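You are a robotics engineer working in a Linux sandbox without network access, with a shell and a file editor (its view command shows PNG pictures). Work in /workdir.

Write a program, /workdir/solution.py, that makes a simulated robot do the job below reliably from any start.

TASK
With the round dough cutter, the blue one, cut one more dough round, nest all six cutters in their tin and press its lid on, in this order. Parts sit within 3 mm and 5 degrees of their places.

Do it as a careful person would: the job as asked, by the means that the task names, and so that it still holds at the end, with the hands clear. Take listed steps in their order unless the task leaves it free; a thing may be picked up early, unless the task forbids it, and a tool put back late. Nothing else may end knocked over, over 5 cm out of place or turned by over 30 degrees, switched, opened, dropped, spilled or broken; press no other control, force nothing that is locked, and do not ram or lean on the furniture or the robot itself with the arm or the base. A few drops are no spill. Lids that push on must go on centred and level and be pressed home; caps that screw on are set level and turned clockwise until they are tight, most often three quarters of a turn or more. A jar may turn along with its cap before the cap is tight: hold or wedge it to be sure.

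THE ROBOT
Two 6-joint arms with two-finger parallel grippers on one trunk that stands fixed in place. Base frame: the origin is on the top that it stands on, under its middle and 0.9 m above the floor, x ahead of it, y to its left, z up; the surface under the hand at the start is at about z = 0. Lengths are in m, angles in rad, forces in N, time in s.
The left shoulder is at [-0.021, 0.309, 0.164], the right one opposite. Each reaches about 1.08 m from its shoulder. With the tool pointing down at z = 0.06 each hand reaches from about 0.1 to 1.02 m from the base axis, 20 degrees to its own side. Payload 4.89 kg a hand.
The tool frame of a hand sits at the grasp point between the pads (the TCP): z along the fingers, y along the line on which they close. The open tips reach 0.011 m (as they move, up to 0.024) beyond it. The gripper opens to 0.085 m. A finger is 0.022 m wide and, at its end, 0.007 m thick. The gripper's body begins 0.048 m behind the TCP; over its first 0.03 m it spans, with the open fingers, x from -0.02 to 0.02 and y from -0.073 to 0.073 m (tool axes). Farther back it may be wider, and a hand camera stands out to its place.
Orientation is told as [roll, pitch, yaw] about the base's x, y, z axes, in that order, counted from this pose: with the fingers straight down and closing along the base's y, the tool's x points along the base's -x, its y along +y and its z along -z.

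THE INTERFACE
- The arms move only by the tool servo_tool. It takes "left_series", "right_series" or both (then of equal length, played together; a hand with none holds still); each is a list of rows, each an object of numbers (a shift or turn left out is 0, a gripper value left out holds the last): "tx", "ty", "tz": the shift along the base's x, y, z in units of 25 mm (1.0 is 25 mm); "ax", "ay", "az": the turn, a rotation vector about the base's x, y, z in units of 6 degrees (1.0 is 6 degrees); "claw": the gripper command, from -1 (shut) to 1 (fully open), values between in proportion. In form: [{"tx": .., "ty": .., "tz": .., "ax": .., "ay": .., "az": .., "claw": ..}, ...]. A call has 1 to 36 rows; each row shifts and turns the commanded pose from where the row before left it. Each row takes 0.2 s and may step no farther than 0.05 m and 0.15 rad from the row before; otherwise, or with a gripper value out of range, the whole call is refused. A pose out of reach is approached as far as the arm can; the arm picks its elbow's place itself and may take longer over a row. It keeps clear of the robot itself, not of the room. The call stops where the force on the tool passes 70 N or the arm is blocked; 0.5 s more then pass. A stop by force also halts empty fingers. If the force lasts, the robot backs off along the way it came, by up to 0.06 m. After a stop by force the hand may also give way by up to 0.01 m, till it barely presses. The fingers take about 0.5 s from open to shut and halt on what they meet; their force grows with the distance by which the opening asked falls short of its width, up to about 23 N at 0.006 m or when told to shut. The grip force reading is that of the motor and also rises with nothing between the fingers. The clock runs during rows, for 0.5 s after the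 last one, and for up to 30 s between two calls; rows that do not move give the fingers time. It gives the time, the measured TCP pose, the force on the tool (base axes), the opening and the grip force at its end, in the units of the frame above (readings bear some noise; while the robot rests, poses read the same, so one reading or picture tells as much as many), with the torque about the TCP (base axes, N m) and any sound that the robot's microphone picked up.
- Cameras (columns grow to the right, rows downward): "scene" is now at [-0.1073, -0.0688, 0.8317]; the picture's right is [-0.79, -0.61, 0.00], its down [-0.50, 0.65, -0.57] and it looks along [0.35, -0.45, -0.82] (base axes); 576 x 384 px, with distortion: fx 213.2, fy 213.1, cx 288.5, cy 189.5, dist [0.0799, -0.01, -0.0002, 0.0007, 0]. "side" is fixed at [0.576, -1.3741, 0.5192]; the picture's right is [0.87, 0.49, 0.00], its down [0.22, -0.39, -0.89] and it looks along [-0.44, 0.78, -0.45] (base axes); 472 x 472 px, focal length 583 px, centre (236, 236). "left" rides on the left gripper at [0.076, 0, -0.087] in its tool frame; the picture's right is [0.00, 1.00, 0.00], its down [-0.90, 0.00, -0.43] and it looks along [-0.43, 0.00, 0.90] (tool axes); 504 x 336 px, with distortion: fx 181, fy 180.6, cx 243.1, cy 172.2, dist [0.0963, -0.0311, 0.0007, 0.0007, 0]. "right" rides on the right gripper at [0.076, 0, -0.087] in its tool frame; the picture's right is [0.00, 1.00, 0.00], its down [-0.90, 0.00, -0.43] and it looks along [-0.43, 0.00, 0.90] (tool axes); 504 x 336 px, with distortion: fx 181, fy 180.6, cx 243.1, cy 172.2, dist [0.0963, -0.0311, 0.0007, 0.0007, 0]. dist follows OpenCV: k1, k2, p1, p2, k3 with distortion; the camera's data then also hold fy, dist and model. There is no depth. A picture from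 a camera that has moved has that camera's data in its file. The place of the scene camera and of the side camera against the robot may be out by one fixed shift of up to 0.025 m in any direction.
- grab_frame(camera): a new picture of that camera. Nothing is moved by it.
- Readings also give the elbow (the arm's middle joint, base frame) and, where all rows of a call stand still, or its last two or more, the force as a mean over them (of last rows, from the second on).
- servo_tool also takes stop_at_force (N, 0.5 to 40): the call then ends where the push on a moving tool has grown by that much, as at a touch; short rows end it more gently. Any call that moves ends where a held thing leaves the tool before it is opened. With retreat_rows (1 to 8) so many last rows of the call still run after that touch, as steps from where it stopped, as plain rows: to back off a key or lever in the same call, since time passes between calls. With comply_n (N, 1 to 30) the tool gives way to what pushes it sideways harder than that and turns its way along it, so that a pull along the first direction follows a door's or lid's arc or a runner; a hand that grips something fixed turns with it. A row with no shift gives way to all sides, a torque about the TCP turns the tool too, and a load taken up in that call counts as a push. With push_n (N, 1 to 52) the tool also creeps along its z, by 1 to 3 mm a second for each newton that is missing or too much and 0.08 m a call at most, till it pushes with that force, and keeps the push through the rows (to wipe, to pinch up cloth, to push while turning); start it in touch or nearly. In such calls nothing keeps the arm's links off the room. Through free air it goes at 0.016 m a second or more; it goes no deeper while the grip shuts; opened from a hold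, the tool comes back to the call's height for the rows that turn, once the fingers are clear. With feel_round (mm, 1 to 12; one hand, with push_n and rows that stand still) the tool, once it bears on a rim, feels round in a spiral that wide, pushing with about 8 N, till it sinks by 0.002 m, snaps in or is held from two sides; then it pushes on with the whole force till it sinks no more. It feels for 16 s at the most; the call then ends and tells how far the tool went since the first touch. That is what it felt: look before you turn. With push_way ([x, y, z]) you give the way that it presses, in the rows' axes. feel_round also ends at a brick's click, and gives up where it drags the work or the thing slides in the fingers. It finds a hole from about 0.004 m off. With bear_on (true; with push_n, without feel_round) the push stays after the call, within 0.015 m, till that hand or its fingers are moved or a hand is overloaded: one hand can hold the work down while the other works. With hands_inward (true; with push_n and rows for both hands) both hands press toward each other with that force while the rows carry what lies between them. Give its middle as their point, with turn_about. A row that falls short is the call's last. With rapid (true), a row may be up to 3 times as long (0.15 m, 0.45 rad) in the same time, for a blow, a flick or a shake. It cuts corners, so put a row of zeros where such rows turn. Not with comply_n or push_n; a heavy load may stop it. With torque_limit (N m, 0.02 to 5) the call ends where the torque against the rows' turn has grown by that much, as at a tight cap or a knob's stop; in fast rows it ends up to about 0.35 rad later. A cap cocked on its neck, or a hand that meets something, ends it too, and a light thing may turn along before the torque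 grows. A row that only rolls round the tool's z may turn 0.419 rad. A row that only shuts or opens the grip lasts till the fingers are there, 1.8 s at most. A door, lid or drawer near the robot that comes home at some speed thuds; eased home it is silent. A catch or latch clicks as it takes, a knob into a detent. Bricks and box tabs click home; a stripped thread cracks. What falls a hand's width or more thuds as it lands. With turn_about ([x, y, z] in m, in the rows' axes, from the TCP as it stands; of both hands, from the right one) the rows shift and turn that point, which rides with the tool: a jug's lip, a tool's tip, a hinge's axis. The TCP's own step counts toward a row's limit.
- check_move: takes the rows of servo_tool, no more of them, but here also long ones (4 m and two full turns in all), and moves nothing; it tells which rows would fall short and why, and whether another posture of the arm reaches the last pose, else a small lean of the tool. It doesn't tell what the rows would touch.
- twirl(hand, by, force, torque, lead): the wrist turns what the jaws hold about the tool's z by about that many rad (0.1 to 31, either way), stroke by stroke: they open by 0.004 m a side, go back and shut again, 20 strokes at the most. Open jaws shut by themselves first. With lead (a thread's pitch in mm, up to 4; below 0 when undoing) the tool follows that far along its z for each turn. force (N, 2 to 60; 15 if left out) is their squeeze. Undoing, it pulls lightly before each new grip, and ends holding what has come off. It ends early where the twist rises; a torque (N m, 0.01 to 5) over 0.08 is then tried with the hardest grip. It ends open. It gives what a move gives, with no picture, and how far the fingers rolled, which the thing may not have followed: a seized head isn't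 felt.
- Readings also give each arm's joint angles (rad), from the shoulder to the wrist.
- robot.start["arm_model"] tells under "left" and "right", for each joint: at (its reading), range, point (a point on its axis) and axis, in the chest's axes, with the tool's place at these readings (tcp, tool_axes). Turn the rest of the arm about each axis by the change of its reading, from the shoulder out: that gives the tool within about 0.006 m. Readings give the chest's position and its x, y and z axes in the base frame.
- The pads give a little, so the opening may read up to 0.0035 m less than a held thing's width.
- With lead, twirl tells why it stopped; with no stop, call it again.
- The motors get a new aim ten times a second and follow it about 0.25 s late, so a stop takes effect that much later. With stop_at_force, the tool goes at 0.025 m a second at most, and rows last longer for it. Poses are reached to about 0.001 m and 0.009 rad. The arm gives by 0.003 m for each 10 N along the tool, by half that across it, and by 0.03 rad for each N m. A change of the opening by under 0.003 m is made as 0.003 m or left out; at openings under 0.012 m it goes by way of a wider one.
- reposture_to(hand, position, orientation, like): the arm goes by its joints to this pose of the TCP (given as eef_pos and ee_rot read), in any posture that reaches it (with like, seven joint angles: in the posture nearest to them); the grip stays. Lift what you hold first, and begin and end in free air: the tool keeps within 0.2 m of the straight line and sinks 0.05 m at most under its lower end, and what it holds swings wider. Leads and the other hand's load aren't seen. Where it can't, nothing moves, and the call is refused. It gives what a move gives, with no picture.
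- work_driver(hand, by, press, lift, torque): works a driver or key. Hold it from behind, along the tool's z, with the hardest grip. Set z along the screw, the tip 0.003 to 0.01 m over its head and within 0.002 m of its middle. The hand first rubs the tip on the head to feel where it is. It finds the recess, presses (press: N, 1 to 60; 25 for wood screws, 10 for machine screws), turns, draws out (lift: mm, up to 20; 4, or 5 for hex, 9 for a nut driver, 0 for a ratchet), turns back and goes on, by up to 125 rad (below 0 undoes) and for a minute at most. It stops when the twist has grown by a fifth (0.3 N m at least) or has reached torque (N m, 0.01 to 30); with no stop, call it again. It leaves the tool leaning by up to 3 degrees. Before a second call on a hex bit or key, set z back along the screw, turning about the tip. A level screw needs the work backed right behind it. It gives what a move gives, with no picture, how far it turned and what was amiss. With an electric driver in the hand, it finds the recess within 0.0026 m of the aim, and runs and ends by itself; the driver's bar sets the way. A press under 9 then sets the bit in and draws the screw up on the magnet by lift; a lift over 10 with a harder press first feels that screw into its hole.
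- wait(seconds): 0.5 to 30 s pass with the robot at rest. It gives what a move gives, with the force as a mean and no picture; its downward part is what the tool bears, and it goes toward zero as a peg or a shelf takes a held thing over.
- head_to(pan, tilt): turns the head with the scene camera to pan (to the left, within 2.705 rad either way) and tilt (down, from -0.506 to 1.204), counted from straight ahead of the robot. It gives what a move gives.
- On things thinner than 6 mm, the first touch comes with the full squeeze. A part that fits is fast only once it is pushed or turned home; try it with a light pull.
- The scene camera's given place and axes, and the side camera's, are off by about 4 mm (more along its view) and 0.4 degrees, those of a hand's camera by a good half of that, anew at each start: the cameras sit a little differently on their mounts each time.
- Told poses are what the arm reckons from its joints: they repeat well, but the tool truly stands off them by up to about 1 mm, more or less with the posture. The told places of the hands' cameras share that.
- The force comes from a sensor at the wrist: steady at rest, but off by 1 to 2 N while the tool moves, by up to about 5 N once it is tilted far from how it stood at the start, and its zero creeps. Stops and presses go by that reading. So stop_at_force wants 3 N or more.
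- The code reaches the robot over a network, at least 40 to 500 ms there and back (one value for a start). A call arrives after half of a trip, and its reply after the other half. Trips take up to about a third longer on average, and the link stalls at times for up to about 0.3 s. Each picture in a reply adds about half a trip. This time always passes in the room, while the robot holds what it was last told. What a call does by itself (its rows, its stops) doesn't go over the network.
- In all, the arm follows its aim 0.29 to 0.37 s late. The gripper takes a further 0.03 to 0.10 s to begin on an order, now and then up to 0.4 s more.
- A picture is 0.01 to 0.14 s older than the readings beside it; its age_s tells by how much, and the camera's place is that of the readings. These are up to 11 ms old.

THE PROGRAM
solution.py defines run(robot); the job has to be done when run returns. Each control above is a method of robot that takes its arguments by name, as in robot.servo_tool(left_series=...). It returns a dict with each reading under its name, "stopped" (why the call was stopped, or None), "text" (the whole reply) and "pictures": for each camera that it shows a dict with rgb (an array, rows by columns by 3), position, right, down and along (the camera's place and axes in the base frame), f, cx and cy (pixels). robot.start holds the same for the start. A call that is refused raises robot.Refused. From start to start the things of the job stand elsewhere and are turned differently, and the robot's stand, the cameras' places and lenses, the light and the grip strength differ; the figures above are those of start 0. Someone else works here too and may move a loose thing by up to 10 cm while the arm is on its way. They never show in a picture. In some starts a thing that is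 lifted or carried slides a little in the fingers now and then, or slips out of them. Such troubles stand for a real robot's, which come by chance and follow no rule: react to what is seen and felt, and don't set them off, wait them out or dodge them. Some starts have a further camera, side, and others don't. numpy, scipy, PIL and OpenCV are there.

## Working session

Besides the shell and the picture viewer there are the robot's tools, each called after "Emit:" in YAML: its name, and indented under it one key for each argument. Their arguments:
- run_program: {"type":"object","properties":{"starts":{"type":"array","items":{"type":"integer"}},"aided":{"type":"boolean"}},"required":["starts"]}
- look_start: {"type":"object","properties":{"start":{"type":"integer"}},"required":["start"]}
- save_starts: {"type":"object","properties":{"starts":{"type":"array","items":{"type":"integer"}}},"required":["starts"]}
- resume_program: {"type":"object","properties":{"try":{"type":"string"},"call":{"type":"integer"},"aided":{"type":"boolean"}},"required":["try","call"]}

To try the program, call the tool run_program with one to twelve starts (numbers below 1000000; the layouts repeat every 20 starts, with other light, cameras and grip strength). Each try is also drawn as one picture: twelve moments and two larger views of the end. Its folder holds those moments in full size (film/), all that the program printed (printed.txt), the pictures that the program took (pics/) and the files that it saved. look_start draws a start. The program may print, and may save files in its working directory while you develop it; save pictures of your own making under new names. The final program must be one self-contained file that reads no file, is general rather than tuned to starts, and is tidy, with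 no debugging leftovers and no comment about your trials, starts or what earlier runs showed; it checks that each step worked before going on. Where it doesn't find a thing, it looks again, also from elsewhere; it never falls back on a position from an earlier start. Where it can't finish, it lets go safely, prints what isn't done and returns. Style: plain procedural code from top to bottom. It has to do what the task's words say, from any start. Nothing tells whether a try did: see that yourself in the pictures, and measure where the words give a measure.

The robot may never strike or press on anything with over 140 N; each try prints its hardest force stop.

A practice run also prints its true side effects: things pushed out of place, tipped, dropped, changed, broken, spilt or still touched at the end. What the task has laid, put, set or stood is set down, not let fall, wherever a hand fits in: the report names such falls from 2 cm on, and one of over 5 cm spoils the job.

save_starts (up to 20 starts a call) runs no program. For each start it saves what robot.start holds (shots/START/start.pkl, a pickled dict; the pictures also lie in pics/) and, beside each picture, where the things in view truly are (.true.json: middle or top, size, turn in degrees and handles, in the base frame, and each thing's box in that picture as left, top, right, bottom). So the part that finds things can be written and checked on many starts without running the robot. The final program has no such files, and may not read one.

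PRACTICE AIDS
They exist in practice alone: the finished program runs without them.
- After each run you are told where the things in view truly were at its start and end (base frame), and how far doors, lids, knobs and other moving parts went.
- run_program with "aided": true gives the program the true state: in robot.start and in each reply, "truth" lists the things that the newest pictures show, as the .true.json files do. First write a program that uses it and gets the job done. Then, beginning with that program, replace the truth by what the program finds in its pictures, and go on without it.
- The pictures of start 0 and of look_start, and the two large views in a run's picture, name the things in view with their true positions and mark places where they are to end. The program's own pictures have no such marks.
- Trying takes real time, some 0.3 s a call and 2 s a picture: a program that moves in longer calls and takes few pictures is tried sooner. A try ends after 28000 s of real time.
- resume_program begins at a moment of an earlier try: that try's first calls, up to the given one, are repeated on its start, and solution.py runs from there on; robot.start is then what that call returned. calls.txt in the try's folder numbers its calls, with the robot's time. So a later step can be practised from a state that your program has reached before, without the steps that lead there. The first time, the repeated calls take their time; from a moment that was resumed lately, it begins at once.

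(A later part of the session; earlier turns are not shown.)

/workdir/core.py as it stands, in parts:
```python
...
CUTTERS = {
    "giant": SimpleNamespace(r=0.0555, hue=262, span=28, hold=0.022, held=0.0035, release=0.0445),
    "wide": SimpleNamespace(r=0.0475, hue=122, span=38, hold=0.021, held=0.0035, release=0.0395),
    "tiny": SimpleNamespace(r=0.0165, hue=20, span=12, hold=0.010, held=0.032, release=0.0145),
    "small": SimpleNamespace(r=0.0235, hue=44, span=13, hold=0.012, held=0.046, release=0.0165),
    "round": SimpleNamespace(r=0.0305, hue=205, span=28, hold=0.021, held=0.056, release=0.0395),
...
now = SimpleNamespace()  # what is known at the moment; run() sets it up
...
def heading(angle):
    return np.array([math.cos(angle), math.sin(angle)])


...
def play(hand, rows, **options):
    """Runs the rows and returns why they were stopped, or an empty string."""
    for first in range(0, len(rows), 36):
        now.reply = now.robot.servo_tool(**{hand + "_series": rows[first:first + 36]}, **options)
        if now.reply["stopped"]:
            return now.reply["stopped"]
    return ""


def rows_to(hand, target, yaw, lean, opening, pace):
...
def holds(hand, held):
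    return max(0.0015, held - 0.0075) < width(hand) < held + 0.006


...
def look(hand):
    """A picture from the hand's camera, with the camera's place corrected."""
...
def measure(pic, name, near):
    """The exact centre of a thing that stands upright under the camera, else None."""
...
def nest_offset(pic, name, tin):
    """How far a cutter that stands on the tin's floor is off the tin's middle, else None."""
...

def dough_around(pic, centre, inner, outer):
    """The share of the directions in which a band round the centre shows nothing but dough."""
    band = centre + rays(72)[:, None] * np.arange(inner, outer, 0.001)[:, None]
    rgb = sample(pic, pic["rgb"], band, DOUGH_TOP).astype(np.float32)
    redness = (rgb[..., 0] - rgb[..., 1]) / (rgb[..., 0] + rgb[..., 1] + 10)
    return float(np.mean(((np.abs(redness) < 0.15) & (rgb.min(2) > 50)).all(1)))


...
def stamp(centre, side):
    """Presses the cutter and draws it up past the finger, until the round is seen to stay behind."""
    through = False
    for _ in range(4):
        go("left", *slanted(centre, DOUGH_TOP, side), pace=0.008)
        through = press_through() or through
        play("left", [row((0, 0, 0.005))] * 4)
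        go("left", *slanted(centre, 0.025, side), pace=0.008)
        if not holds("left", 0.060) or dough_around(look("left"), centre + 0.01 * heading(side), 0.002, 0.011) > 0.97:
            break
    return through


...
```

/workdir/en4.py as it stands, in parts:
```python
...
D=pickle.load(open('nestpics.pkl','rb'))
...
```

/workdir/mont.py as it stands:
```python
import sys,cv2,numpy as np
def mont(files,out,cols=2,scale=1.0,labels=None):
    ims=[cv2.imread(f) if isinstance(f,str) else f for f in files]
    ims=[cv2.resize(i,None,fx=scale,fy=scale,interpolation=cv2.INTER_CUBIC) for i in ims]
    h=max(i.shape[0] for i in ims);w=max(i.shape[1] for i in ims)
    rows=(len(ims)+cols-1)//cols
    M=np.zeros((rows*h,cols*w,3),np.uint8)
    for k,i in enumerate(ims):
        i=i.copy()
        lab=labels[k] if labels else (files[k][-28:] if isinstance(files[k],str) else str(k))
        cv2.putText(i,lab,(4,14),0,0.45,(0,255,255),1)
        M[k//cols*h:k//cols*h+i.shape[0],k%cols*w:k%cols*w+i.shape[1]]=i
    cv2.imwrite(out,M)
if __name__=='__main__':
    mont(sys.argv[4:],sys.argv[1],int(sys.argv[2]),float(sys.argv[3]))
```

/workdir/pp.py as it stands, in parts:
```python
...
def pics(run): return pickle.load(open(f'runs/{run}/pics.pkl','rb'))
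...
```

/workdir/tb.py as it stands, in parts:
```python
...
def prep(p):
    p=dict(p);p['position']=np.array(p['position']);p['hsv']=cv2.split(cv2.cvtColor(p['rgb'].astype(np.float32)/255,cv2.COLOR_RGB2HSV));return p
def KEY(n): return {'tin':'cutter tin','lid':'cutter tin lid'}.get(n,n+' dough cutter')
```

View /workdir/v/a.png

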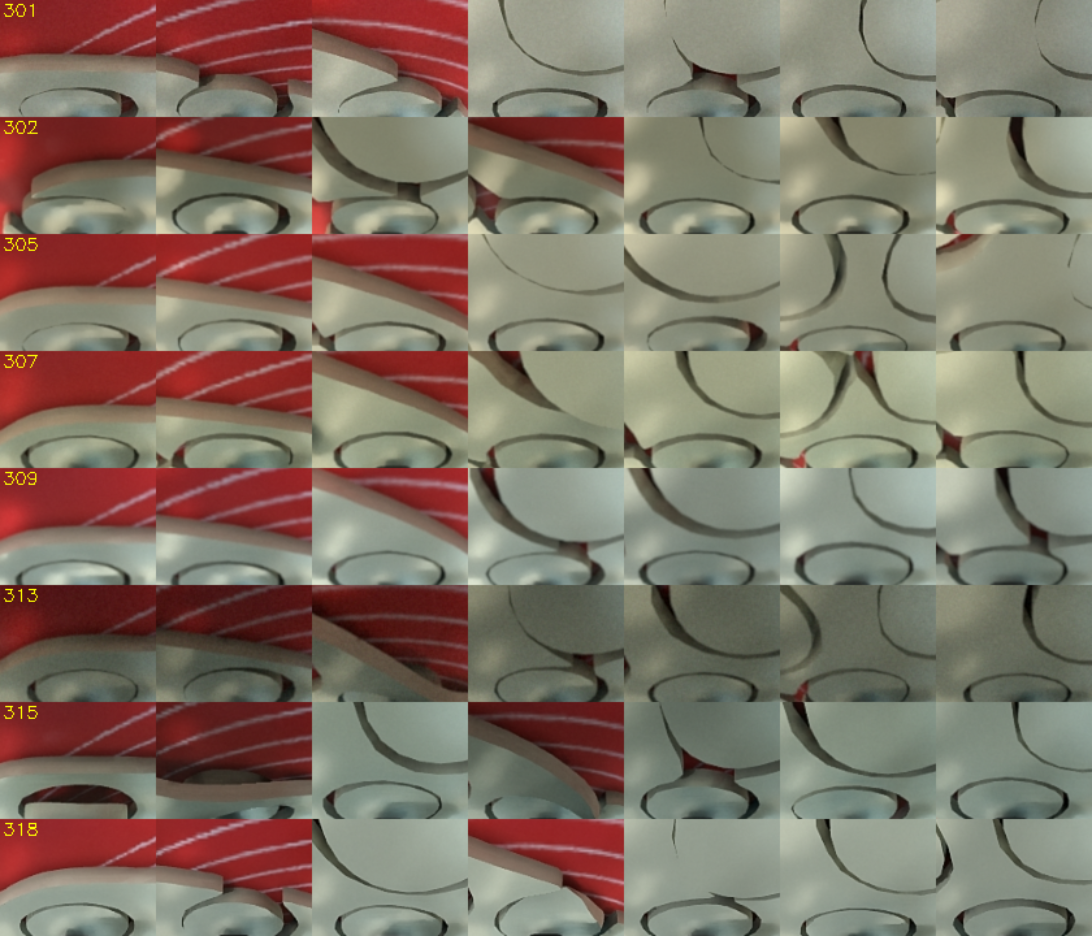

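```bash
cd /workdir; grep -A2 -h "left the tool" runs/0[3-5]*/log.txt | cut -c1-200 | head -70; grep -l "left the tool" runs/*/calls.txt | tail -20
```

```text
[252 c168 p46] STOP stopped in row 4 (right hand): the held thing left the tool; the commanded pose is now the measured one
[253 c168 p46] holds right 0.0275 -> False w 0.0
[253 c168 p46] holds right 0.0275 -> False w 0.0
--
[37 c25 p4] STOP stopped in row 2 (left hand): the held thing left the tool; the commanded pose is now the measured one
[41 c26 p4] holds left 0.0600 -> False w 0.0
[41 c26 p4] holds left 0.0600 -> False w 0.0
--
[214 c107 p22] STOP stopped in row 3 (right hand): the held thing left the tool; the commanded pose is now the measured one
[216 c107 p22] holds right 0.0035 -> False w 0.0
[216 c107 p22] holds right 0.0035 -> False w 0.0
--
[131 c75 p20] STOP stopped in row 1 (right hand): the held thing left the tool; the commanded pose is now the measured one
[134 c76 p20] put_in_tin wide [0.1615, -0.8157] 0 -> False 
[138 c79 p21] spot tin [0.1907, -0.6751] 0.1300 -> ([0.1907, -0.6751],0.9960) 
--
[109 c60 p17] STOP stopped in row 4 (right hand): the held thing left the tool; the commanded pose is now the measured one
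[111 c60 p17] holds right 0.0035 -> False w 0.0
[111 c60 p17] holds right 0.0035 -> False w 0.0
```

```bash
cd /workdir; cp core.py core_v2.py; python3 - <<'E'
s=open('core.py').read()
def rep(a,b):
    global s
    assert s.count(a)==1,a
    s=s.replace(a,b)
rep('''        if now.reply["stopped"]:
            return now.reply["stopped"]
''','''        if now.reply["stopped"]:
            if "left the tool" in now.reply["stopped"]:
                print(f"A thing slipped out of the {hand} hand.")
            return now.reply["stopped"]
''')
rep('def dough_around(pic, centre, inner, outer):','def dough_around(pic, centre, inner, outer, darkest=50):')
rep('(rgb.min(2) > 50)).all(1)','(rgb.min(2) > darkest)).all(1)')
rep('''        if not holds("left", 0.060) or dough_around(look("left"), centre + 0.01 * heading(side), 0.002, 0.011) > 0.97:
            break
''','''        in_sight = centre + 0.01 * heading(side)  # the part of the round that shows in the cutter's shade
        if not holds("left", 0.060) or dough_around(look("left"), in_sight, 0.002, 0.011, darkest=25) > 0.97:
            break
''')
open('core.py','w').write(s)
E
python3 - <<'E'
import ast,re
s=open('/workdir/core.py').read()
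t=ast.parse(s)
for n in t.body:
    names=[n.name] if isinstance(n,(ast.FunctionDef,ast.ClassDef)) else [x.id for tg in getattr(n,'targets',[]) for x in ast.walk(tg) if isinstance(x,ast.Name)]
    for k in names:
        if len(re.findall(r'\b'+k+r'\b',s))<2: print('unused',k)
print(max(len(l) for l in s.split('\n')))
E
python3 -m pyflakes core.py 2>/dev/null; cp core.py solution.py; grep -n -i -E "truth|open\(|pickle|debug|trial|start [0-9]" solution.py
```

```text
129
```

Emit:
run_program:
  starts: [400,401,402,403,405,406,408,409,415,418]

```text
start 400: the program ran to its end; ended at 253 s after 177 calls; force stops 0; side effects: none; picture: runs/060_start400/film.png
truly, at the start (base frame, m): round dough cutter middle [0.302, -0.232, 0.025], turned -83.0 degrees; dough sheet middle [0.389, -0.266, 0.004]; cutter tin middle [0.181, -0.687, 0.022], turned -93.0 degrees; giant dough cutter middle [0.03, -0.761, 0.017], turned 172.0 degrees; wide dough cutter middle [0.162, -0.815, 0.017], turned -90.0 degrees; large dough cutter middle [0.213, -0.921, 0.017], turned 175.0 degrees; small dough cutter middle [0.324, -0.638, 0.017], turned -102.0 degrees; tiny dough cutter middle [0.306, -0.715, 0.017], turned -78.0 degrees; cutter tin lid middle [0.059, -0.973, 0.019], turned 19.0 degrees; serving plate middle [0.45, -0.83, 0.01], turned -90.0 degrees; mug middle [0.51, -0.985, 0.048], turned -150.0 degrees; kitchen scale middle [0.32, -1.07, 0.009], turned -90.0 degrees; oil dish middle [0.79, 0.04, 0.023], turned -90.0 degrees; kitchen scale tare button middle [0.234, -1.125, 0.019], slid to -0.0 (shut 0.0, open 0.002); measuring jug middle [0.64, -0.815, 0.073], turned -120.0 degrees; kettle switch middle [0.606, -1.032, 0.038], turned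 to -0.0 degrees (shut 0.0, open 14.0)
truly, at the end (base frame, m): round dough cutter middle [0.18, -0.687, 0.021], turned -161.0 degrees; dough sheet middle [0.389, -0.266, 0.005]; cutter tin middle [0.181, -0.687, 0.022], turned -93.0 degrees; giant dough cutter middle [0.18, -0.687, 0.021], turned -157.0 degrees; wide dough cutter middle [0.18, -0.688, 0.021], turned -112.0 degrees; large dough cutter middle [0.181, -0.687, 0.021], turned -178.0 degrees; small dough cutter middle [0.18, -0.688, 0.021], turned -128.0 degrees; tiny dough cutter middle [0.181, -0.686, 0.021], turned -90.0 degrees; cutter tin lid middle [0.181, -0.687, 0.053], turned 44.0 degrees; rolling pin middle [0.43, 0.19, 0.028], turned 2.0 degrees; serving plate middle [0.45, -0.83, 0.01], turned -90.0 degrees; dough round middle [0.284, -0.364, 0.005]; dough scrap middle [0.253, -0.345, 0.004]; dough round middle [0.274, -0.304, 0.006]; kitchen scale middle [0.32, -1.07, 0.009], turned -90.0 degrees
truly, parts that move: kitchen scale tare button slides from 0 (shut) to 2 (open) mm: -0 at the start, -0 to -0 on the way, -0 at the end; kettle switch turns from 0 (shut) to 14 (open) degrees: -0 at the start, -0 to -0 on the way, -0 at the end; pan cupboard door turns from 0 (shut) to 108 (open) degrees: 0 at the start, 0 to 0 on the way, 0 at the end
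Done: a round is cut, the six cutters are nested and the lid is on.

start 401: the program ran to its end; ended at 289 s after 180 calls; force stops 0; side effects: none; picture: runs/060_start401/film.png
truly, at the start (base frame, m): round dough cutter middle [0.301, -0.232, 0.025], turned -94.0 degrees; dough sheet middle [0.389, -0.266, 0.004]; cutter tin middle [0.182, -0.681, 0.022], turned -94.0 degrees; giant dough cutter middle [0.025, -0.779, 0.017], turned 158.0 degrees; wide dough cutter middle [0.162, -0.815, 0.017], turned -90.0 degrees; large dough cutter middle [0.277, -0.885, 0.017], turned -29.0 degrees; small dough cutter middle [0.298, -0.722, 0.017], turned -145.0 degrees; tiny dough cutter middle [0.348, -0.653, 0.017], turned 91.0 degrees; cutter tin lid middle [0.055, -0.974, 0.019], turned 114.0 degrees; serving plate middle [0.45, -0.83, 0.01], turned -90.0 degrees; mug middle [0.51, -0.985, 0.048], turned -150.0 degrees; kitchen scale middle [0.32, -1.07, 0.009], turned -90.0 degrees; silicone baking mat middle [0.45, -0.25, 0.0], its own corners [[0.199, 0.1, 0.0], [0.198, -0.6, 0.0], [0.701, -0.6, 0.0], [0.702, 0.1, 0.0]], 99% lying open; measuring jug middle [0.64, -0.815, 0.073], turned -120.0 degrees; rolling pin middle [0.43, 0.19, 0.028], turned 2.0 degrees; kitchen scale tare button middle [0.234, -1.125, 0.019], slid to -0.0 (shut 0.0, open 0.002)
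truly, at the end (base frame, m): round dough cutter middle [0.183, -0.685, 0.021], turned -176.0 degrees; dough sheet middle [0.389, -0.266, 0.005]; cutter tin middle [0.184, -0.684, 0.022], turned -94.0 degrees; giant dough cutter middle [0.183, -0.685, 0.021], turned -171.0 degrees; wide dough cutter middle [0.183, -0.684, 0.021], turned -79.0 degrees; large dough cutter middle [0.184, -0.684, 0.021], turned -28.0 degrees; small dough cutter middle [0.184, -0.685, 0.021], turned -159.0 degrees; tiny dough cutter middle [0.183, -0.685, 0.021], turned 64.0 degrees; cutter tin lid middle [0.184, -0.684, 0.053], turned 140.0 degrees; rolling pin middle [0.43, 0.19, 0.028], turned 2.0 degrees; serving plate middle [0.45, -0.83, 0.01], turned -90.0 degrees; dough round middle [0.284, -0.364, 0.005]; dough scrap middle [0.252, -0.345, 0.004]; dough round middle [0.274, -0.304, 0.006]; artificial mandarin plant middle [0.568, -0.518, 0.119], turned -40.0 degrees; kitchen scale middle [0.32, -1.07, 0.009], turned -90.0 degrees
truly, parts that move: kitchen scale tare button slides from 0 (shut) to 2 (open) mm: -0 at the start, -0 to -0 on the way, -0 at the end; pan cupboard door turns from 0 (shut) to 108 (open) degrees: 0 at the start, 0 to 0 on the way, 0 at the end
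Done: a round is cut, the six cutters are nested and the lid is on.

start 402: the program ran to its end; ended at 375 s after 237 calls; force stops 0; side effects: none; picture: runs/060_start402/film.png
truly, at the start (base frame, m): round dough cutter middle [0.217, -0.413, 0.018], turned -105.0 degrees; dough sheet middle [0.389, -0.166, 0.004]; cutter tin middle [0.183, -0.588, 0.022], turned -92.0 degrees; giant dough cutter middle [0.012, -0.66, 0.017], turned 120.0 degrees; wide dough cutter middle [0.162, -0.715, 0.017], turned -90.0 degrees; large dough cutter middle [0.269, -0.775, 0.017], turned -21.0 degrees; small dough cutter middle [0.307, -0.64, 0.017], turned -106.0 degrees; tiny dough cutter middle [0.352, -0.55, 0.017], turned 74.0 degrees; cutter tin lid middle [0.056, -0.883, 0.019], turned -126.0 degrees; silicone baking mat middle [0.45, -0.15, 0.0], its own corners [[0.199, 0.2, 0.0], [0.198, -0.5, 0.0], [0.701, -0.5, 0.0], [0.702, 0.2, 0.0]], 99% lying open; kitchen scale tare button middle [0.234, -1.025, 0.019], slid to -0.0 (shut 0.0, open 0.002); kitchen scale middle [0.32, -0.97, 0.009], turned -90.0 degrees; dough round middle [0.274, -0.204, 0.006]; dough round middle [0.284, -0.264, 0.005]; dough scrap middle [0.252, -0.245, 0.004]; mug middle [0.51, -0.885, 0.048], turned -150.0 degrees
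truly, at the end (base frame, m): round dough cutter middle [0.184, -0.59, 0.021], turned -24.0 degrees; dough sheet middle [0.401, -0.166, 0.005]; cutter tin middle [0.183, -0.589, 0.022], turned -92.0 degrees; giant dough cutter middle [0.183, -0.59, 0.021], turned 170.0 degrees; wide dough cutter middle [0.183, -0.589, 0.021], turned -72.0 degrees; large dough cutter middle [0.183, -0.59, 0.021], turned 74.0 degrees; small dough cutter middle [0.183, -0.589, 0.021], turned -29.0 degrees; tiny dough cutter middle [0.183, -0.589, 0.021], turned 134.0 degrees; cutter tin lid middle [0.183, -0.589, 0.053], turned 0.0 degrees; serving plate middle [0.45, -0.73, 0.01], turned -90.0 degrees; rolling pin middle [0.43, 0.29, 0.028], turned 2.0 degrees; silicone baking mat middle [0.456, -0.151, 0.0], its own corners [[0.212, 0.191, 0.0], [0.199, -0.492, 0.0], [0.701, -0.5, 0.0], [0.702, 0.197, 0.0]], 98% lying open; dough round middle [0.29, -0.259, 0.005]; dough round middle [0.283, -0.199, 0.006]; dough scrap middle [0.261, -0.239, 0.004]; kitchen scale middle [0.32, -0.97, 0.009], turned -90.0 degrees
truly, parts that move: kitchen scale tare button slides from 0 (shut) to 2 (open) mm: -0 at the start, -0 to -0 on the way, -0 at the end; pan cupboard door turns from 0 (shut) to 108 (open) degrees: 0 at the start, 0 to 0 on the way, 0 at the end
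Done: a round is cut, the six cutters are nested and the lid is on.

start 403: the program ran to its end; ended at 276 s after 202 calls; force stops 0; side effects: none; picture: runs/060_start403/film.png
truly, at the start (base frame, m): round dough cutter middle [0.302, -0.232, 0.025], turned -83.0 degrees; dough sheet middle [0.389, -0.266, 0.004]; cutter tin middle [0.191, -0.674, 0.022], turned -88.0 degrees; giant dough cutter middle [0.018, -0.818, 0.017], turned -157.0 degrees; wide dough cutter middle [0.162, -0.815, 0.017], turned -90.0 degrees; large dough cutter middle [0.272, -0.88, 0.017], turned -21.0 degrees; small dough cutter middle [0.306, -0.767, 0.017], turned -170.0 degrees; tiny dough cutter middle [0.327, -0.686, 0.017], turned -166.0 degrees; cutter tin lid middle [0.039, -1.018, 0.019], turned 4.0 degrees; serving plate middle [0.45, -0.83, 0.01], turned -90.0 degrees; mug middle [0.51, -0.985, 0.048], turned -150.0 degrees; kitchen scale middle [0.32, -1.07, 0.009], turned -90.0 degrees; rolling pin middle [0.43, 0.19, 0.028], turned 2.0 degrees; silicone baking mat middle [0.45, -0.25, 0.0], its own corners [[0.199, 0.1, 0.0], [0.199, -0.6, 0.0], [0.702, -0.6, 0.0], [0.702, 0.1, 0.0]], 99% lying open; measuring jug middle [0.64, -0.815, 0.073], turned -120.0 degrees; kitchen scale tare button middle [0.234, -1.125, 0.019], slid to -0.0 (shut 0.0, open 0.002)
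truly, at the end (base frame, m): round dough cutter middle [0.193, -0.676, 0.021], turned -160.0 degrees; dough sheet middle [0.397, -0.261, 0.005]; cutter tin middle [0.191, -0.677, 0.022], turned -88.0 degrees; giant dough cutter middle [0.192, -0.677, 0.021], turned -124.0 degrees; wide dough cutter middle [0.192, -0.677, 0.021], turned -77.0 degrees; large dough cutter middle [0.191, -0.678, 0.021], turned -17.0 degrees; small dough cutter middle [0.192, -0.677, 0.021], turned -178.0 degrees; tiny dough cutter middle [0.192, -0.677, 0.021], turned 177.0 degrees; cutter tin lid middle [0.191, -0.677, 0.053], turned 34.0 degrees; rolling pin middle [0.43, 0.19, 0.028], turned 2.0 degrees; serving plate middle [0.45, -0.83, 0.01], turned -90.0 degrees; dough round middle [0.29, -0.355, 0.005]; dough scrap middle [0.26, -0.335, 0.004]; dough round middle [0.282, -0.295, 0.006]; artificial mandarin plant middle [0.568, -0.517, 0.119], turned -40.0 degrees
truly, parts that move: kitchen scale tare button slides from 0 (shut) to 2 (open) mm: -0 at the start, -0 to -0 on the way, -0 at the end; pan cupboard door turns from 0 (shut) to 108 (open) degrees: 0 at the start, 0 to 0 on the way, 0 at the end
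Done: a round is cut, the six cutters are nested and the lid is on.

start 405: the program ran to its end; ended at 317 s after 228 calls; force stops 0; side effects: none; picture: runs/060_start405/film.png
truly, at the start (base frame, m): round dough cutter middle [0.309, -0.228, 0.025], turned -88.0 degrees; dough sheet middle [0.389, -0.266, 0.004]; cutter tin middle [0.188, -0.675, 0.022], turned -90.0 degrees; giant dough cutter middle [0.023, -0.631, 0.017], turned 42.0 degrees; wide dough cutter middle [0.162, -0.815, 0.017], turned -90.0 degrees; large dough cutter middle [0.281, -0.879, 0.017], turned -28.0 degrees; small dough cutter middle [0.296, -0.767, 0.017], turned -60.0 degrees; tiny dough cutter middle [0.307, -0.691, 0.017], turned -80.0 degrees; cutter tin lid middle [0.079, -0.982, 0.019], turned 176.0 degrees; silicone baking mat middle [0.45, -0.25, 0.0], its own corners [[0.199, 0.1, 0.0], [0.198, -0.6, 0.0], [0.701, -0.6, 0.0], [0.702, 0.1, 0.0]], 99% lying open; serving plate middle [0.45, -0.83, 0.01], turned -90.0 degrees; mug middle [0.51, -0.985, 0.048], turned -150.0 degrees; rolling pin middle [0.43, 0.19, 0.028], turned 2.0 degrees; kitchen scale middle [0.32, -1.07, 0.009], turned -90.0 degrees; dough round middle [0.274, -0.304, 0.006]; measuring jug middle [0.64, -0.815, 0.073], turned -120.0 degrees
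truly, at the end (base frame, m): round dough cutter middle [0.189, -0.677, 0.021], turned -164.0 degrees; dough sheet middle [0.389, -0.266, 0.005]; cutter tin middle [0.189, -0.676, 0.022], turned -90.0 degrees; giant dough cutter middle [0.19, -0.678, 0.021], turned 76.0 degrees; wide dough cutter middle [0.19, -0.676, 0.021], turned -47.0 degrees; large dough cutter middle [0.189, -0.676, 0.021], turned -25.0 degrees; small dough cutter middle [0.189, -0.675, 0.021], turned -68.0 degrees; tiny dough cutter middle [0.189, -0.676, 0.021], turned -95.0 degrees; cutter tin lid middle [0.189, -0.676, 0.053], turned -164.0 degrees; rolling pin middle [0.43, 0.19, 0.028], turned 2.0 degrees; serving plate middle [0.45, -0.83, 0.01], turned -90.0 degrees; dough round middle [0.284, -0.364, 0.005]; dough scrap middle [0.252, -0.345, 0.004]; dough round middle [0.274, -0.304, 0.006]; artificial mandarin plant middle [0.568, -0.518, 0.119], turned -40.0 degrees
truly, parts that move: kitchen scale tare button slides from 0 (shut) to 2 (open) mm: -0 at the start, -0 to -0 on the way, -0 at the end
A thing slipped out of the right hand.
A thing slipped out of the right hand.
Done: a round is cut, the six cutters are nested and the lid is on.

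start 406: the program ran to its end; ended at 265 s after 196 calls; force stops 0; side effects: none; picture: runs/060_start406/film.png
truly, at the start (base frame, m): round dough cutter middle [0.305, -0.232, 0.025], turned -86.0 degrees; dough sheet middle [0.389, -0.266, 0.004]; cutter tin middle [0.183, -0.681, 0.022], turned -85.0 degrees; giant dough cutter middle [0.0, -0.649, 0.017], turned 166.0 degrees; wide dough cutter middle [0.162, -0.815, 0.017], turned -90.0 degrees; large dough cutter middle [0.271, -0.883, 0.017], turned -53.0 degrees; small dough cutter middle [0.289, -0.752, 0.017], turned -69.0 degrees; tiny dough cutter middle [0.346, -0.671, 0.017], turned -31.0 degrees; cutter tin lid middle [0.076, -0.951, 0.019], turned 98.0 degrees; serving plate middle [0.45, -0.83, 0.01], turned -90.0 degrees; mug middle [0.51, -0.985, 0.048], turned -150.0 degrees; kitchen scale middle [0.32, -1.07, 0.009], turned -90.0 degrees; silicone baking mat middle [0.45, -0.25, 0.0], its own corners [[0.199, 0.1, 0.0], [0.199, -0.6, 0.0], [0.702, -0.6, 0.0], [0.702, 0.1, 0.0]], 99% lying open; rolling pin middle [0.43, 0.19, 0.028], turned 2.0 degrees; measuring jug middle [0.64, -0.815, 0.073], turned -120.0 degrees; kitchen scale tare button middle [0.234, -1.125, 0.019], slid to -0.0 (shut 0.0, open 0.002)
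truly, at the end (base frame, m): round dough cutter middle [0.184, -0.681, 0.021], turned -171.0 degrees; dough sheet middle [0.389, -0.266, 0.005]; cutter tin middle [0.183, -0.681, 0.022], turned -85.0 degrees; giant dough cutter middle [0.183, -0.682, 0.021], turned -154.0 degrees; wide dough cutter middle [0.182, -0.681, 0.021], turned -80.0 degrees; large dough cutter middle [0.183, -0.68, 0.021], turned -53.0 degrees; small dough cutter middle [0.183, -0.681, 0.021], turned -78.0 degrees; tiny dough cutter middle [0.182, -0.68, 0.021], turned -55.0 degrees; cutter tin lid middle [0.183, -0.681, 0.053], turned 126.0 degrees; rolling pin middle [0.43, 0.19, 0.028], turned 2.0 degrees; serving plate middle [0.45, -0.83, 0.01], turned -90.0 degrees; dough round middle [0.284, -0.364, 0.005]; dough scrap middle [0.253, -0.345, 0.004]; dough round middle [0.274, -0.304, 0.006]; artificial mandarin plant middle [0.569, -0.517, 0.119], turned -40.0 degrees
truly, parts that move: kitchen scale tare button slides from 0 (shut) to 2 (open) mm: -0 at the start, -0 to -0 on the way, -0 at the end; pan cupboard door turns from 0 (shut) to 108 (open) degrees: 0 at the start, 0 to 0 on the way, 0 at the end
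A thing slipped out of the right hand.
Done: a round is cut, the six cutters are nested and the lid is on.

start 408: the program ran to its end; ended at 261 s after 189 calls; force stops 0; side effects: none; picture: runs/060_start408/film.png
truly, at the start (base frame, m): round dough cutter middle [0.302, -0.232, 0.025], turned -83.0 degrees; dough sheet middle [0.389, -0.266, 0.004]; cutter tin middle [0.188, -0.675, 0.022], turned -90.0 degrees; giant dough cutter middle [-0.005, -0.731, 0.017], turned -75.0 degrees; wide dough cutter middle [0.16, -0.811, 0.017], turned -83.0 degrees; large dough cutter middle [0.222, -0.923, 0.017], turned -174.0 degrees; small dough cutter middle [0.291, -0.709, 0.017], turned -91.0 degrees; tiny dough cutter middle [0.355, -0.643, 0.017], turned 70.0 degrees; cutter tin lid middle [0.093, -1.065, 0.019], turned -14.0 degrees; serving plate middle [0.45, -0.83, 0.01], turned -90.0 degrees; mug middle [0.51, -0.985, 0.048], turned -150.0 degrees; silicone baking mat middle [0.45, -0.25, 0.0], its own corners [[0.199, 0.1, 0.0], [0.198, -0.6, 0.0], [0.701, -0.6, 0.0], [0.702, 0.1, 0.0]], 99% lying open; kitchen scale middle [0.32, -1.07, 0.009], turned -90.0 degrees; rolling pin middle [0.43, 0.19, 0.028], turned 2.0 degrees; measuring jug middle [0.64, -0.815, 0.073], turned -120.0 degrees; kettle lid middle [0.715, -1.017, 0.215], turned to -0.0 degrees (shut 0.0, open 82.0)
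truly, at the end (base frame, m): round dough cutter middle [0.328, -0.504, 0.018], turned -113.0 degrees; dough sheet middle [0.389, -0.266, 0.005]; cutter tin middle [0.188, -0.675, 0.022], turned -90.0 degrees; giant dough cutter middle [0.19, -0.678, 0.021], turned -39.0 degrees; wide dough cutter middle [0.189, -0.677, 0.021], turned -72.0 degrees; large dough cutter middle [0.222, -0.923, 0.017], turned -174.0 degrees; small dough cutter middle [0.188, -0.675, 0.021], turned -73.0 degrees; tiny dough cutter middle [0.189, -0.676, 0.021], turned 44.0 degrees; cutter tin lid middle [0.018, -1.038, 0.019], turned -14.0 degrees; rolling pin middle [0.43, 0.19, 0.028], turned 2.0 degrees; serving plate middle [0.45, -0.83, 0.01], turned -90.0 degrees; dough round middle [0.284, -0.364, 0.005]; dough scrap middle [0.252, -0.345, 0.004]
truly, parts that move: kettle lid turns from 0 (shut) to 82 (open) degrees: -0 at the start, -0 to -0 on the way, -0 at the end; kitchen scale tare button slides from 0 (shut) to 2 (open) mm: -0 at the start, -0 to -0 on the way, -0 at the end
Stopped, for the small cutter could not be found or put into the tin. Not done: nest the small cutter, nest the round cutter, nest the large cutter, press the lid on.

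start 409: the program ran to its end; ended at 274 s after 192 calls; force stops 0; side effects: none; picture: runs/060_start409/film.png
truly, at the start (base frame, m): round dough cutter middle [0.302, -0.282, 0.025], turned -83.0 degrees; dough sheet middle [0.389, -0.316, 0.004]; cutter tin middle [0.195, -0.728, 0.022], turned -86.0 degrees; giant dough cutter middle [0.019, -0.676, 0.017], turned -68.0 degrees; wide dough cutter middle [0.166, -0.878, 0.017], turned -89.0 degrees; large dough cutter middle [0.285, -0.962, 0.017], turned -12.0 degrees; small dough cutter middle [0.282, -0.842, 0.017], turned 6.0 degrees; tiny dough cutter middle [0.298, -0.68, 0.017], turned -103.0 degrees; cutter tin lid middle [0.08, -1.066, 0.019], turned 95.0 degrees; serving plate middle [0.45, -0.88, 0.01], turned -90.0 degrees; mug middle [0.51, -1.035, 0.048], turned -150.0 degrees; rolling pin middle [0.43, 0.14, 0.028], turned 2.0 degrees; kitchen scale middle [0.32, -1.12, 0.009], turned -90.0 degrees; silicone baking mat middle [0.45, -0.3, 0.0], its own corners [[0.199, 0.05, 0.0], [0.198, -0.65, 0.0], [0.701, -0.65, 0.0], [0.702, 0.05, 0.0]], 99% lying open; measuring jug middle [0.64, -0.865, 0.073], turned -120.0 degrees; kitchen scale tare button middle [0.234, -1.175, 0.019], slid to -0.0 (shut 0.0, open 0.002)
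truly, at the end (base frame, m): round dough cutter middle [0.195, -0.729, 0.021], turned -162.0 degrees; dough sheet middle [0.389, -0.316, 0.005]; cutter tin middle [0.195, -0.73, 0.022], turned -85.0 degrees; giant dough cutter middle [0.195, -0.73, 0.021], turned -36.0 degrees; wide dough cutter middle [0.195, -0.73, 0.021], turned -70.0 degrees; large dough cutter middle [0.195, -0.73, 0.021], turned -12.0 degrees; small dough cutter middle [0.195, -0.731, 0.021], turned 2.0 degrees; tiny dough cutter middle [0.195, -0.73, 0.021], turned -121.0 degrees; cutter tin lid middle [0.195, -0.73, 0.053], turned 116.0 degrees; rolling pin middle [0.43, 0.14, 0.028], turned 2.0 degrees; serving plate middle [0.45, -0.88, 0.01], turned -90.0 degrees; dough round middle [0.284, -0.414, 0.005]; dough scrap middle [0.253, -0.395, 0.004]; dough round middle [0.274, -0.354, 0.006]; artificial mandarin plant middle [0.568, -0.568, 0.119], turned -40.0 degrees
truly, parts that move: kitchen scale tare button slides from 0 (shut) to 2 (open) mm: -0 at the start, -0 to -0 on the way, -0 at the end
Done: a round is cut, the six cutters are nested and the lid is on.

start 415: the program ran to its end; ended at 378 s after 200 calls; force stops 0; side effects: none; picture: runs/060_start415/film.png
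truly, at the start (base frame, m): round dough cutter middle [0.281, -0.374, 0.018], turned -163.0 degrees; dough sheet middle [0.389, -0.166, 0.004]; cutter tin middle [0.192, -0.582, 0.022], turned -87.0 degrees; giant dough cutter middle [0.005, -0.654, 0.017], turned -160.0 degrees; wide dough cutter middle [0.167, -0.718, 0.017], turned -97.0 degrees; large dough cutter middle [0.289, -0.777, 0.017], turned 88.0 degrees; small dough cutter middle [0.306, -0.595, 0.017], turned -5.0 degrees; tiny dough cutter middle [0.366, -0.578, 0.017], turned -169.0 degrees; cutter tin lid middle [0.045, -0.893, 0.019], turned 133.0 degrees; kitchen scale tare button middle [0.234, -1.025, 0.019], slid to -0.0 (shut 0.0, open 0.002); silicone baking mat middle [0.45, -0.15, 0.0], its own corners [[0.199, 0.2, 0.0], [0.199, -0.5, 0.0], [0.702, -0.5, 0.0], [0.702, 0.2, 0.0]], 99% lying open; kitchen scale middle [0.32, -0.97, 0.009], turned -90.0 degrees; dough round middle [0.274, -0.204, 0.006]; dough round middle [0.284, -0.264, 0.005]; dough scrap middle [0.252, -0.245, 0.004]; mug middle [0.51, -0.885, 0.048], turned -150.0 degrees
truly, at the end (base frame, m): round dough cutter middle [0.194, -0.584, 0.021], turned -147.0 degrees; dough sheet middle [0.389, -0.166, 0.005]; cutter tin middle [0.194, -0.584, 0.022], turned -87.0 degrees; giant dough cutter middle [0.194, -0.583, 0.021], turned -109.0 degrees; wide dough cutter middle [0.194, -0.583, 0.021], turned -79.0 degrees; large dough cutter middle [0.193, -0.584, 0.021], turned -176.0 degrees; small dough cutter middle [0.193, -0.583, 0.021], turned 100.0 degrees; tiny dough cutter middle [0.194, -0.584, 0.021], turned -72.0 degrees; cutter tin lid middle [0.194, -0.584, 0.053], turned -97.0 degrees; serving plate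 middle [0.45, -0.73, 0.01], turned -90.0 degrees; rolling pin middle [0.43, 0.29, 0.028], turned 2.0 degrees; dough round middle [0.284, -0.264, 0.005]; silicone baking mat middle [0.45, -0.15, 0.0], its own corners [[0.199, 0.2, 0.0], [0.198, -0.5, 0.0], [0.702, -0.5, 0.0], [0.701, 0.2, 0.0]], 99% lying open; dough scrap middle [0.252, -0.245, 0.004]; dough round middle [0.274, -0.204, 0.006]; artificial mandarin plant middle [0.569, -0.417, 0.119], turned -40.0 degrees
truly, parts that move: kitchen scale tare button slides from 0 (shut) to 2 (open) mm: -0 at the start, -0 to -0 on the way, -0 at the end
Done: a round is cut, the six cutters are nested and the lid is on.

start 418: the program ran to its end; ended at 280 s after 192 calls; force stops 0; side effects: none; picture: runs/060_start418/film.png
truly, at the start (base frame, m): round dough cutter middle [0.216, -0.239, 0.018], turned 2.0 degrees; dough sheet middle [0.389, -0.266, 0.004]; cutter tin middle [0.188, -0.675, 0.022], turned -90.0 degrees; giant dough cutter middle [0.001, -0.66, 0.017], turned -75.0 degrees; wide dough cutter middle [0.162, -0.815, 0.017], turned -90.0 degrees; large dough cutter middle [0.275, -0.886, 0.017], turned -32.0 degrees; small dough cutter middle [0.256, -0.769, 0.017], turned -63.0 degrees; tiny dough cutter middle [0.336, -0.642, 0.017], turned 127.0 degrees; cutter tin lid middle [0.022, -0.93, 0.019], turned -102.0 degrees; serving plate middle [0.45, -0.83, 0.01], turned -90.0 degrees; mug middle [0.51, -0.985, 0.048], turned -150.0 degrees; kitchen scale middle [0.32, -1.07, 0.009], turned -90.0 degrees; oil dish middle [0.79, 0.04, 0.023], turned -90.0 degrees; rolling pin middle [0.43, 0.19, 0.028], turned 2.0 degrees; bag of flour middle [0.82, 0.19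, 0.094], turned -85.0 degrees; kitchen scale tare button middle [0.234, -1.125, 0.019], slid to -0.0 (shut 0.0, open 0.002)
truly, at the end (base frame, m): round dough cutter middle [0.189, -0.676, 0.021], turned -56.0 degrees; dough sheet middle [0.389, -0.266, 0.005]; cutter tin middle [0.188, -0.675, 0.022], turned -90.0 degrees; giant dough cutter middle [0.186, -0.675, 0.021], turned -35.0 degrees; wide dough cutter middle [0.186, -0.676, 0.021], turned -76.0 degrees; large dough cutter middle [0.187, -0.676, 0.021], turned -30.0 degrees; small dough cutter middle [0.187, -0.675, 0.021], turned -36.0 degrees; tiny dough cutter middle [0.188, -0.675, 0.021], turned 103.0 degrees; cutter tin lid middle [0.188, -0.675, 0.053], turned -72.0 degrees; rolling pin middle [0.43, 0.19, 0.028], turned 2.0 degrees; serving plate middle [0.45, -0.83, 0.01], turned -90.0 degrees; dough round middle [0.284, -0.364, 0.005]; dough scrap middle [0.252, -0.345, 0.004]; dough round middle [0.274, -0.304, 0.006]; artificial mandarin plant middle [0.568, -0.518, 0.119], turned -40.0 degrees
truly, parts that move: kitchen scale tare button slides from 0 (shut) to 2 (open) mm: -0 at the start, -0 to -0 on the way, -0 at the end; pan cupboard door turns from 0 (shut) to 108 (open) degrees: 0 at the start, 0 to 0 on the way, 0 at the end
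Done: a round is cut, the six cutters are nested and the lid is on.
```

```bash
cd /workdir; ls runs/060_start408; ls runs/060_start408/pics | grep -v json | tr '\n' ' '; cat runs/060_start408/calls.txt | cut -c1-110 | sed -n 120,195p | grep -n -i "grab" ; cat tb.py; cat pp.py
```

```text
calls.txt
film
film.png
pics
printed.txt
solution.py
000_left.png 000_right.png 000_scene.png 000_side.png 004_left.png 008_left.png 009_left.png 011_left.png 012_left.png 015_left.png 016_left.png 022_left.png 039_left.png 055_left.png 060_right.png 064_right.png 066_right.png 068_right.png 069_right.png 072_right.png 073_right.png 076_right.png 077_right.png 079_right.png 080_right.png 083_right.png 084_right.png 091_right.png 097_right.png 098_right.png 111_right.png 112_right.png 114_right.png 115_right.png 122_right.png 127_right.png 129_right.png 131_right.png 133_right.png 134_right.png 141_right.png 147_right.png 148_right.png 150_right.png 151_right.png 159_right.png 164_right.png 165_right.png 167_right.png 168_right.png 177_right.png 178_right.png 180_right.png 181_right.png 188_right.png 189_right.png 191_right.png 192_right.png 199_right.png 200_right.png 202_right.png 203_right.png 209_right.png 210_right.png 212_right.png 213_right.png 218_right.png 219_right.png 2:121 185.7 s grab_frame
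3:122 185.9 s grab_frame
5:124 187.7 s grab_frame
6:125 187.8 s grab_frame
13:132 197.6 s grab_frame
18:137 204.7 s grab_frame
19:138 204.8 s grab_frame
21:140 206.0 s grab_frame
22:141 206.2 s grab_frame
30:149 216.1 s grab_frame
31:150 216.2 s grab_frame
33:152 217.4 s grab_frame
34:153 217.6 s grab_frame
40:159 225.5 s grab_frame
41:160 225.7 s grab_frame
43:162 226.8 s grab_frame
44:163 227.0 s grab_frame
50:169 236.6 s grab_frame
51:170 236.7 s grab_frame
53:172 237.9 s grab_frame
54:173 238.0 s grab_frame
59:178 246.6 s grab_frame
60:179 246.8 s grab_frame
62:181 247.9 s grab_frame
63:182 248.1 s grab_frame
68:187 258.6 s grab_frame
69:188 258.8 s grab_frame
import core,pickle,numpy as np,cv2
from core import *
def prep(p):
    p=dict(p);p['position']=np.array(p['position']);p['hsv']=cv2.split(cv2.cvtColor(p['rgb'].astype(np.float32)/255,cv2.COLOR_RGB2HSV));return p
def KEY(n): return {'tin':'cutter tin','lid':'cutter tin lid'}.get(n,n+' dough cutter')
import pickle,sys,numpy as np
from mont import mont
def pics(run): return pickle.load(open(f'runs/{run}/pics.pkl','rb'))
def show(run,ns,cols=3,scale=1.0,crop=None):
    P=pics(run);ims=[]
    for n in ns:
        im=P[n-1]['pic']['rgb'][:,:,::-1]
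        if crop: im=im[crop[0]:crop[1],crop[2]:crop[3]]
        ims.append(im.copy())
    mont(ims,'v/a.png',cols,scale,[f'p{n}' for n in ns])
if __name__=='__main__':
    crop=(20,270,110,390) if sys.argv[3].endswith('c') else None
    show(sys.argv[1],[int(a) for a in sys.argv[4:]],int(sys.argv[2]),float(sys.argv[3].rstrip('c')),crop)
```

```bash
cd /workdir; cat runs/060_start408/pics/168_right.json | head -c 900; echo; cat > fp.py <<'E'
import json,cv2,numpy as np,sys
from mont import mont
from tb import *
def load(run,n):
    import glob
    f=glob.glob(f'runs/{run}/pics/{n:03d}_*t.png')[0]
    d=json.load(open(f[:-4]+'.json')); d['rgb']=cv2.imread(f)[:,:,::-1].copy()
    return d
if __name__=='__main__':
    run=sys.argv[1]; ns=[int(a) for a in sys.argv[4:]]
    ims=[load(run,n)['rgb'][:,:,::-1] for n in ns]
    if sys.argv[3].endswith('c'): ims=[i[20:270,110:390].copy() for i in ims]
    mont([i.copy() for i in ims],'v/a.png',int(sys.argv[2]),float(sys.argv[3].rstrip('c')),[str(n) for n in ns])
E
python3 fp.py 060_start408 3 1.5c 148 168 178 189 200 219
```

```text
{"position": [0.1869, -0.6759, 0.1783], "right": [0.4468, -0.8946, -0.0012], "down": [-0.8792, -0.4394, 0.1843], "along": [-0.1654, -0.0814, -0.9828], "f": 181.0, "cx": 243.1, "cy": 172.2, "fy": 180.6, "dist": [0.0963, -0.0311, 0.0007, 0.0007, 0], "model": "radial", "age_s": 0.119}
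```

View /workdir/v/a.png

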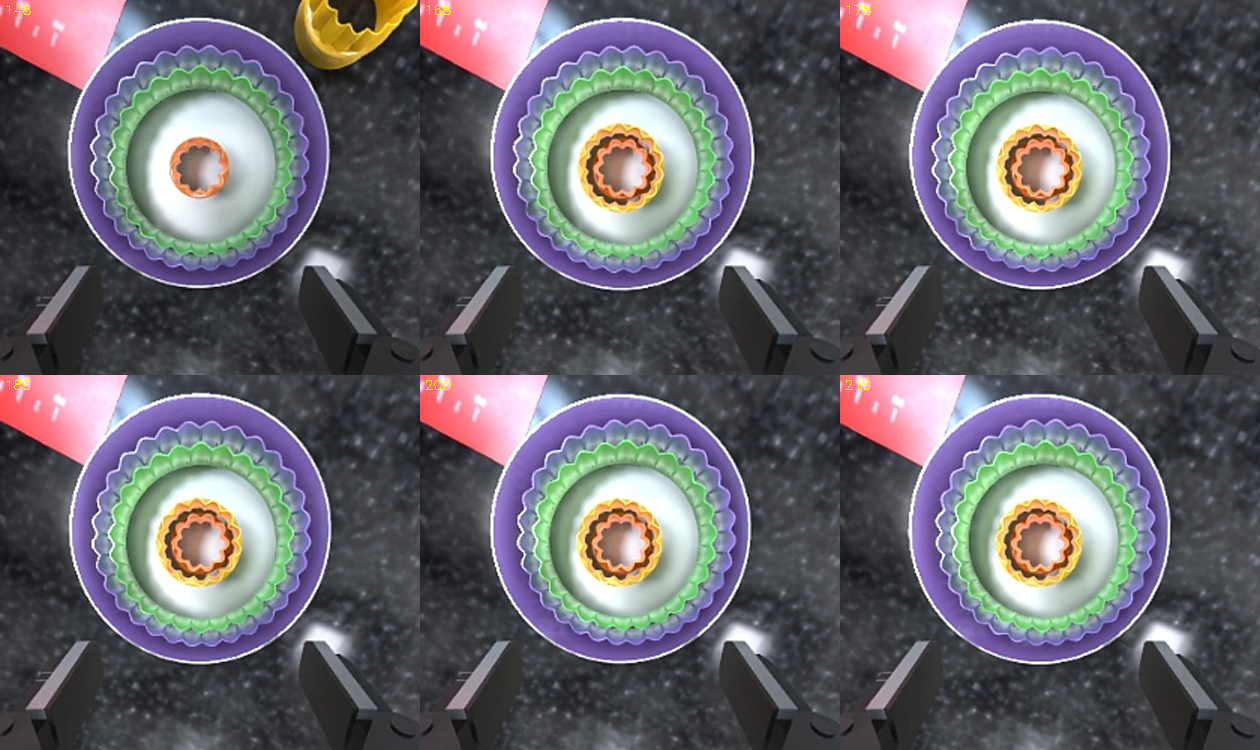

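```bash
cd /workdir; cat > d408.py <<'E'
from fp import *
import core
now.nested=['giant','wide','tiny']
of=core.fit_circle
def fc(*a):
    r=of(*a)
    if a[3]<0.04 and a[3]>0.03: print('   fit',np.round((r[0]-T)*1e3,1),round(r[1]*1e3,1),round(r[2],2),'near',np.round((a[2]-T)*1e3,1))
    return r
core.fit_circle=fc
for n in (168,178,189,200,219):
    p=prep(load('060_start408',n)); T=np.array([0.188,-0.675]); T=measure(p,'tin',T)
    print(n,T,core.nest_offset(p,'small',T))
E
python3 d408.py
```

```text
   fit [ 2.7 -2.6] 17.9 0.84 near [2. 0.]
168 [ 0.19089029 -0.67457602] None
   fit [ 2.6 -2.9] 18.0 0.78 near [2. 0.]
178 [ 0.19058042 -0.67442489] None
   fit [ 2.6 -2.9] 17.9 0.84 near [2. 0.]
189 [ 0.19053278 -0.67419814] None
   fit [ 2.6 -2.9] 17.9 0.79 near [2. 0.]
200 [ 0.19072299 -0.6743512 ] None
   fit [ 2.6 -2.9] 18.0 0.8 near [2. 0.]
219 [ 0.19051445 -0.67456863] None
```

```bash
cd /workdir; ls -t *.py | head -60 | tr '\n' ' '; echo; ls runs/*/pics.pkl | wc -l; du -sh runs; grep -l nest_offset *.py | tr '\n' ' '; nproc; free -g | head -2
```

```text
d408.py fp.py solution.py core.py core_v2.py probe.py probe_many.py probe_cuts.py cutlog.py my.py cutprobe.py cuts.py core_v1.py en4.py en3.py fin.py nu.py en2.py en.py et.py setup_probe.py dbg.py mv2.py st2.py st.py t4.py ed.py x1.py tr.py em.py t3.py ev.py t2.py t1.py mv.py tv4.py tb.py pp.py tv3.py tv2.py tv.py vis.py cstat.py lib2.py lib1.py pk.py srch.py gm.py ov.py lib0.py mont.py truth.py 
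124
4.6G	runs
core.py core_v1.py core_v2.py d408.py dbg.py en4.py fin.py nu.py solution.py st.py st2.py 2
               total        used        free      shared  buff/cache   available
Mem:               3           0           3           0           0           3
```

```bash
cd /workdir; cat en4.py; echo ------; cat nu.py; ls *.pkl; df -h . | tail -1
```

```text
import pickle
from tb import *
D=pickle.load(open('nestpics.pkl','rb'))
order=list(CUTTERS); bad=0;n=0
for d in D:
    pic=prep(d['pic']); inn=[n for n,o in d['off'].items() if np.hypot(*o[:2])<0.02 and abs(o[2])<0.002]
    t=measure(pic,'tin',d['tin'])
    if t is None: print('no tin',d['run'],d['k']); continue
    for name in order:
        if name not in inn and any(m not in inn for m in order[:order.index(name)]): continue
        now.nested=[m for m in inn if m!=name]
        o=nest_offset(pic,name,t); n+=1
        if (o is None)==(name in inn) or (o is not None and np.linalg.norm(o-d['off'][name][:2])>0.0017):
            print(d['run'],d['k'],name,o,d['off'].get(name))
print(n)
------
# nudge outcomes: overshoot along the way (measured) 
import re,glob,numpy as np,sys
for f in sorted(glob.glob('runs/02[1-9]*/log.txt')):
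    L=open(f).read().split('\n')
    for i,l in enumerate(L):
        m=re.search(r'nudge (\w+) \[(.*?), (.*?)\] (\S+)',l)
        if not m: continue
        o=np.array([float(m[2]),float(m[3])])*1e3
        for l2 in L[i+1:]:
            m2=re.search(r'nest_offset %s \[.*?\] -> \[(.*?), (.*?)\]'%m[1],l2)
            if m2:
                n=np.array([float(m2[1]),float(m2[2])])*1e3; w=-o/np.linalg.norm(o)
                print(f[5:17],m[1],o.round(1),'extra',float(m[4])*1e3,'->',n.round(1),'over %.1f'%(n@w-float(m[4])*1e3)); break
nestpics.pkl
/dev/vda        252G  6.2G   75G   8% /
```

```bash
cd /workdir; cat > mkn.py <<'E'
import glob,os,pickle
from tb import *
from pp import pics
N=list(CUTTERS); D=[]
for f in sorted(glob.glob('runs/*/pics.pkl')):
    run=os.path.basename(os.path.dirname(f)); T={}; lastkey=None
    try: P=pics(run)
    except Exception as e: continue
    for k,p in enumerate(P,1):
        if not isinstance(p,dict) or p.get('cam')!='right' or not p.get('truth'): continue
        cur={t['name']:t for t in p['truth']}; T.update(cur)
        if 'cutter tin' not in cur: continue
        c=np.array(cur['cutter tin']['centre']); pos=np.array(p['pic']['position'])
        if np.linalg.norm(pos[:2]-c[:2])>0.012 or abs(pos[2]-0.178)>0.01 or p['last']['right_width']<0.08: continue
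        if 'cutter tin lid' in T and np.linalg.norm(np.array(T['cutter tin lid']['centre'][:2])-c[:2])<0.08: continue
        off={n:np.array(T[KEY(n)]['centre'])-[*c[:2],0.021] for n in N if KEY(n) in T and np.linalg.norm(np.array(T[KEY(n)]['centre'][:2])-c[:2])<0.06}
        key=str({n:o.round(4).tolist() for n,o in off.items()})
        if key==lastkey: continue
        lastkey=key
        pic={a:b for a,b in p['pic'].items() if a!='hsv'}
        sh=p.get('shift'); 
        if sh is not None: pic['position']=pos+Rot.from_euler('xyz',p['last']['right_ee_rot']).apply(sh)
        D.append(dict(run=run,k=k,pic=pic,tin=c[:2],off=off))
print(len(D),len({d['run'].split('start')[1] for d in D}))
pickle.dump(D,open('nestpics.pkl','wb'))
E
time python3 mkn.py; time python3 en4.py
```

```text
560 54
026_start118 52 tiny None [0.001 0.001 0.   ]
040_start302 80 tiny None [0.007 0.    0.   ]
1950
real	0m7.881s
user	0m1.387s
sys	0m2.390s

real	0m32.133s
user	0m31.379s
sys	0m0.470s
```

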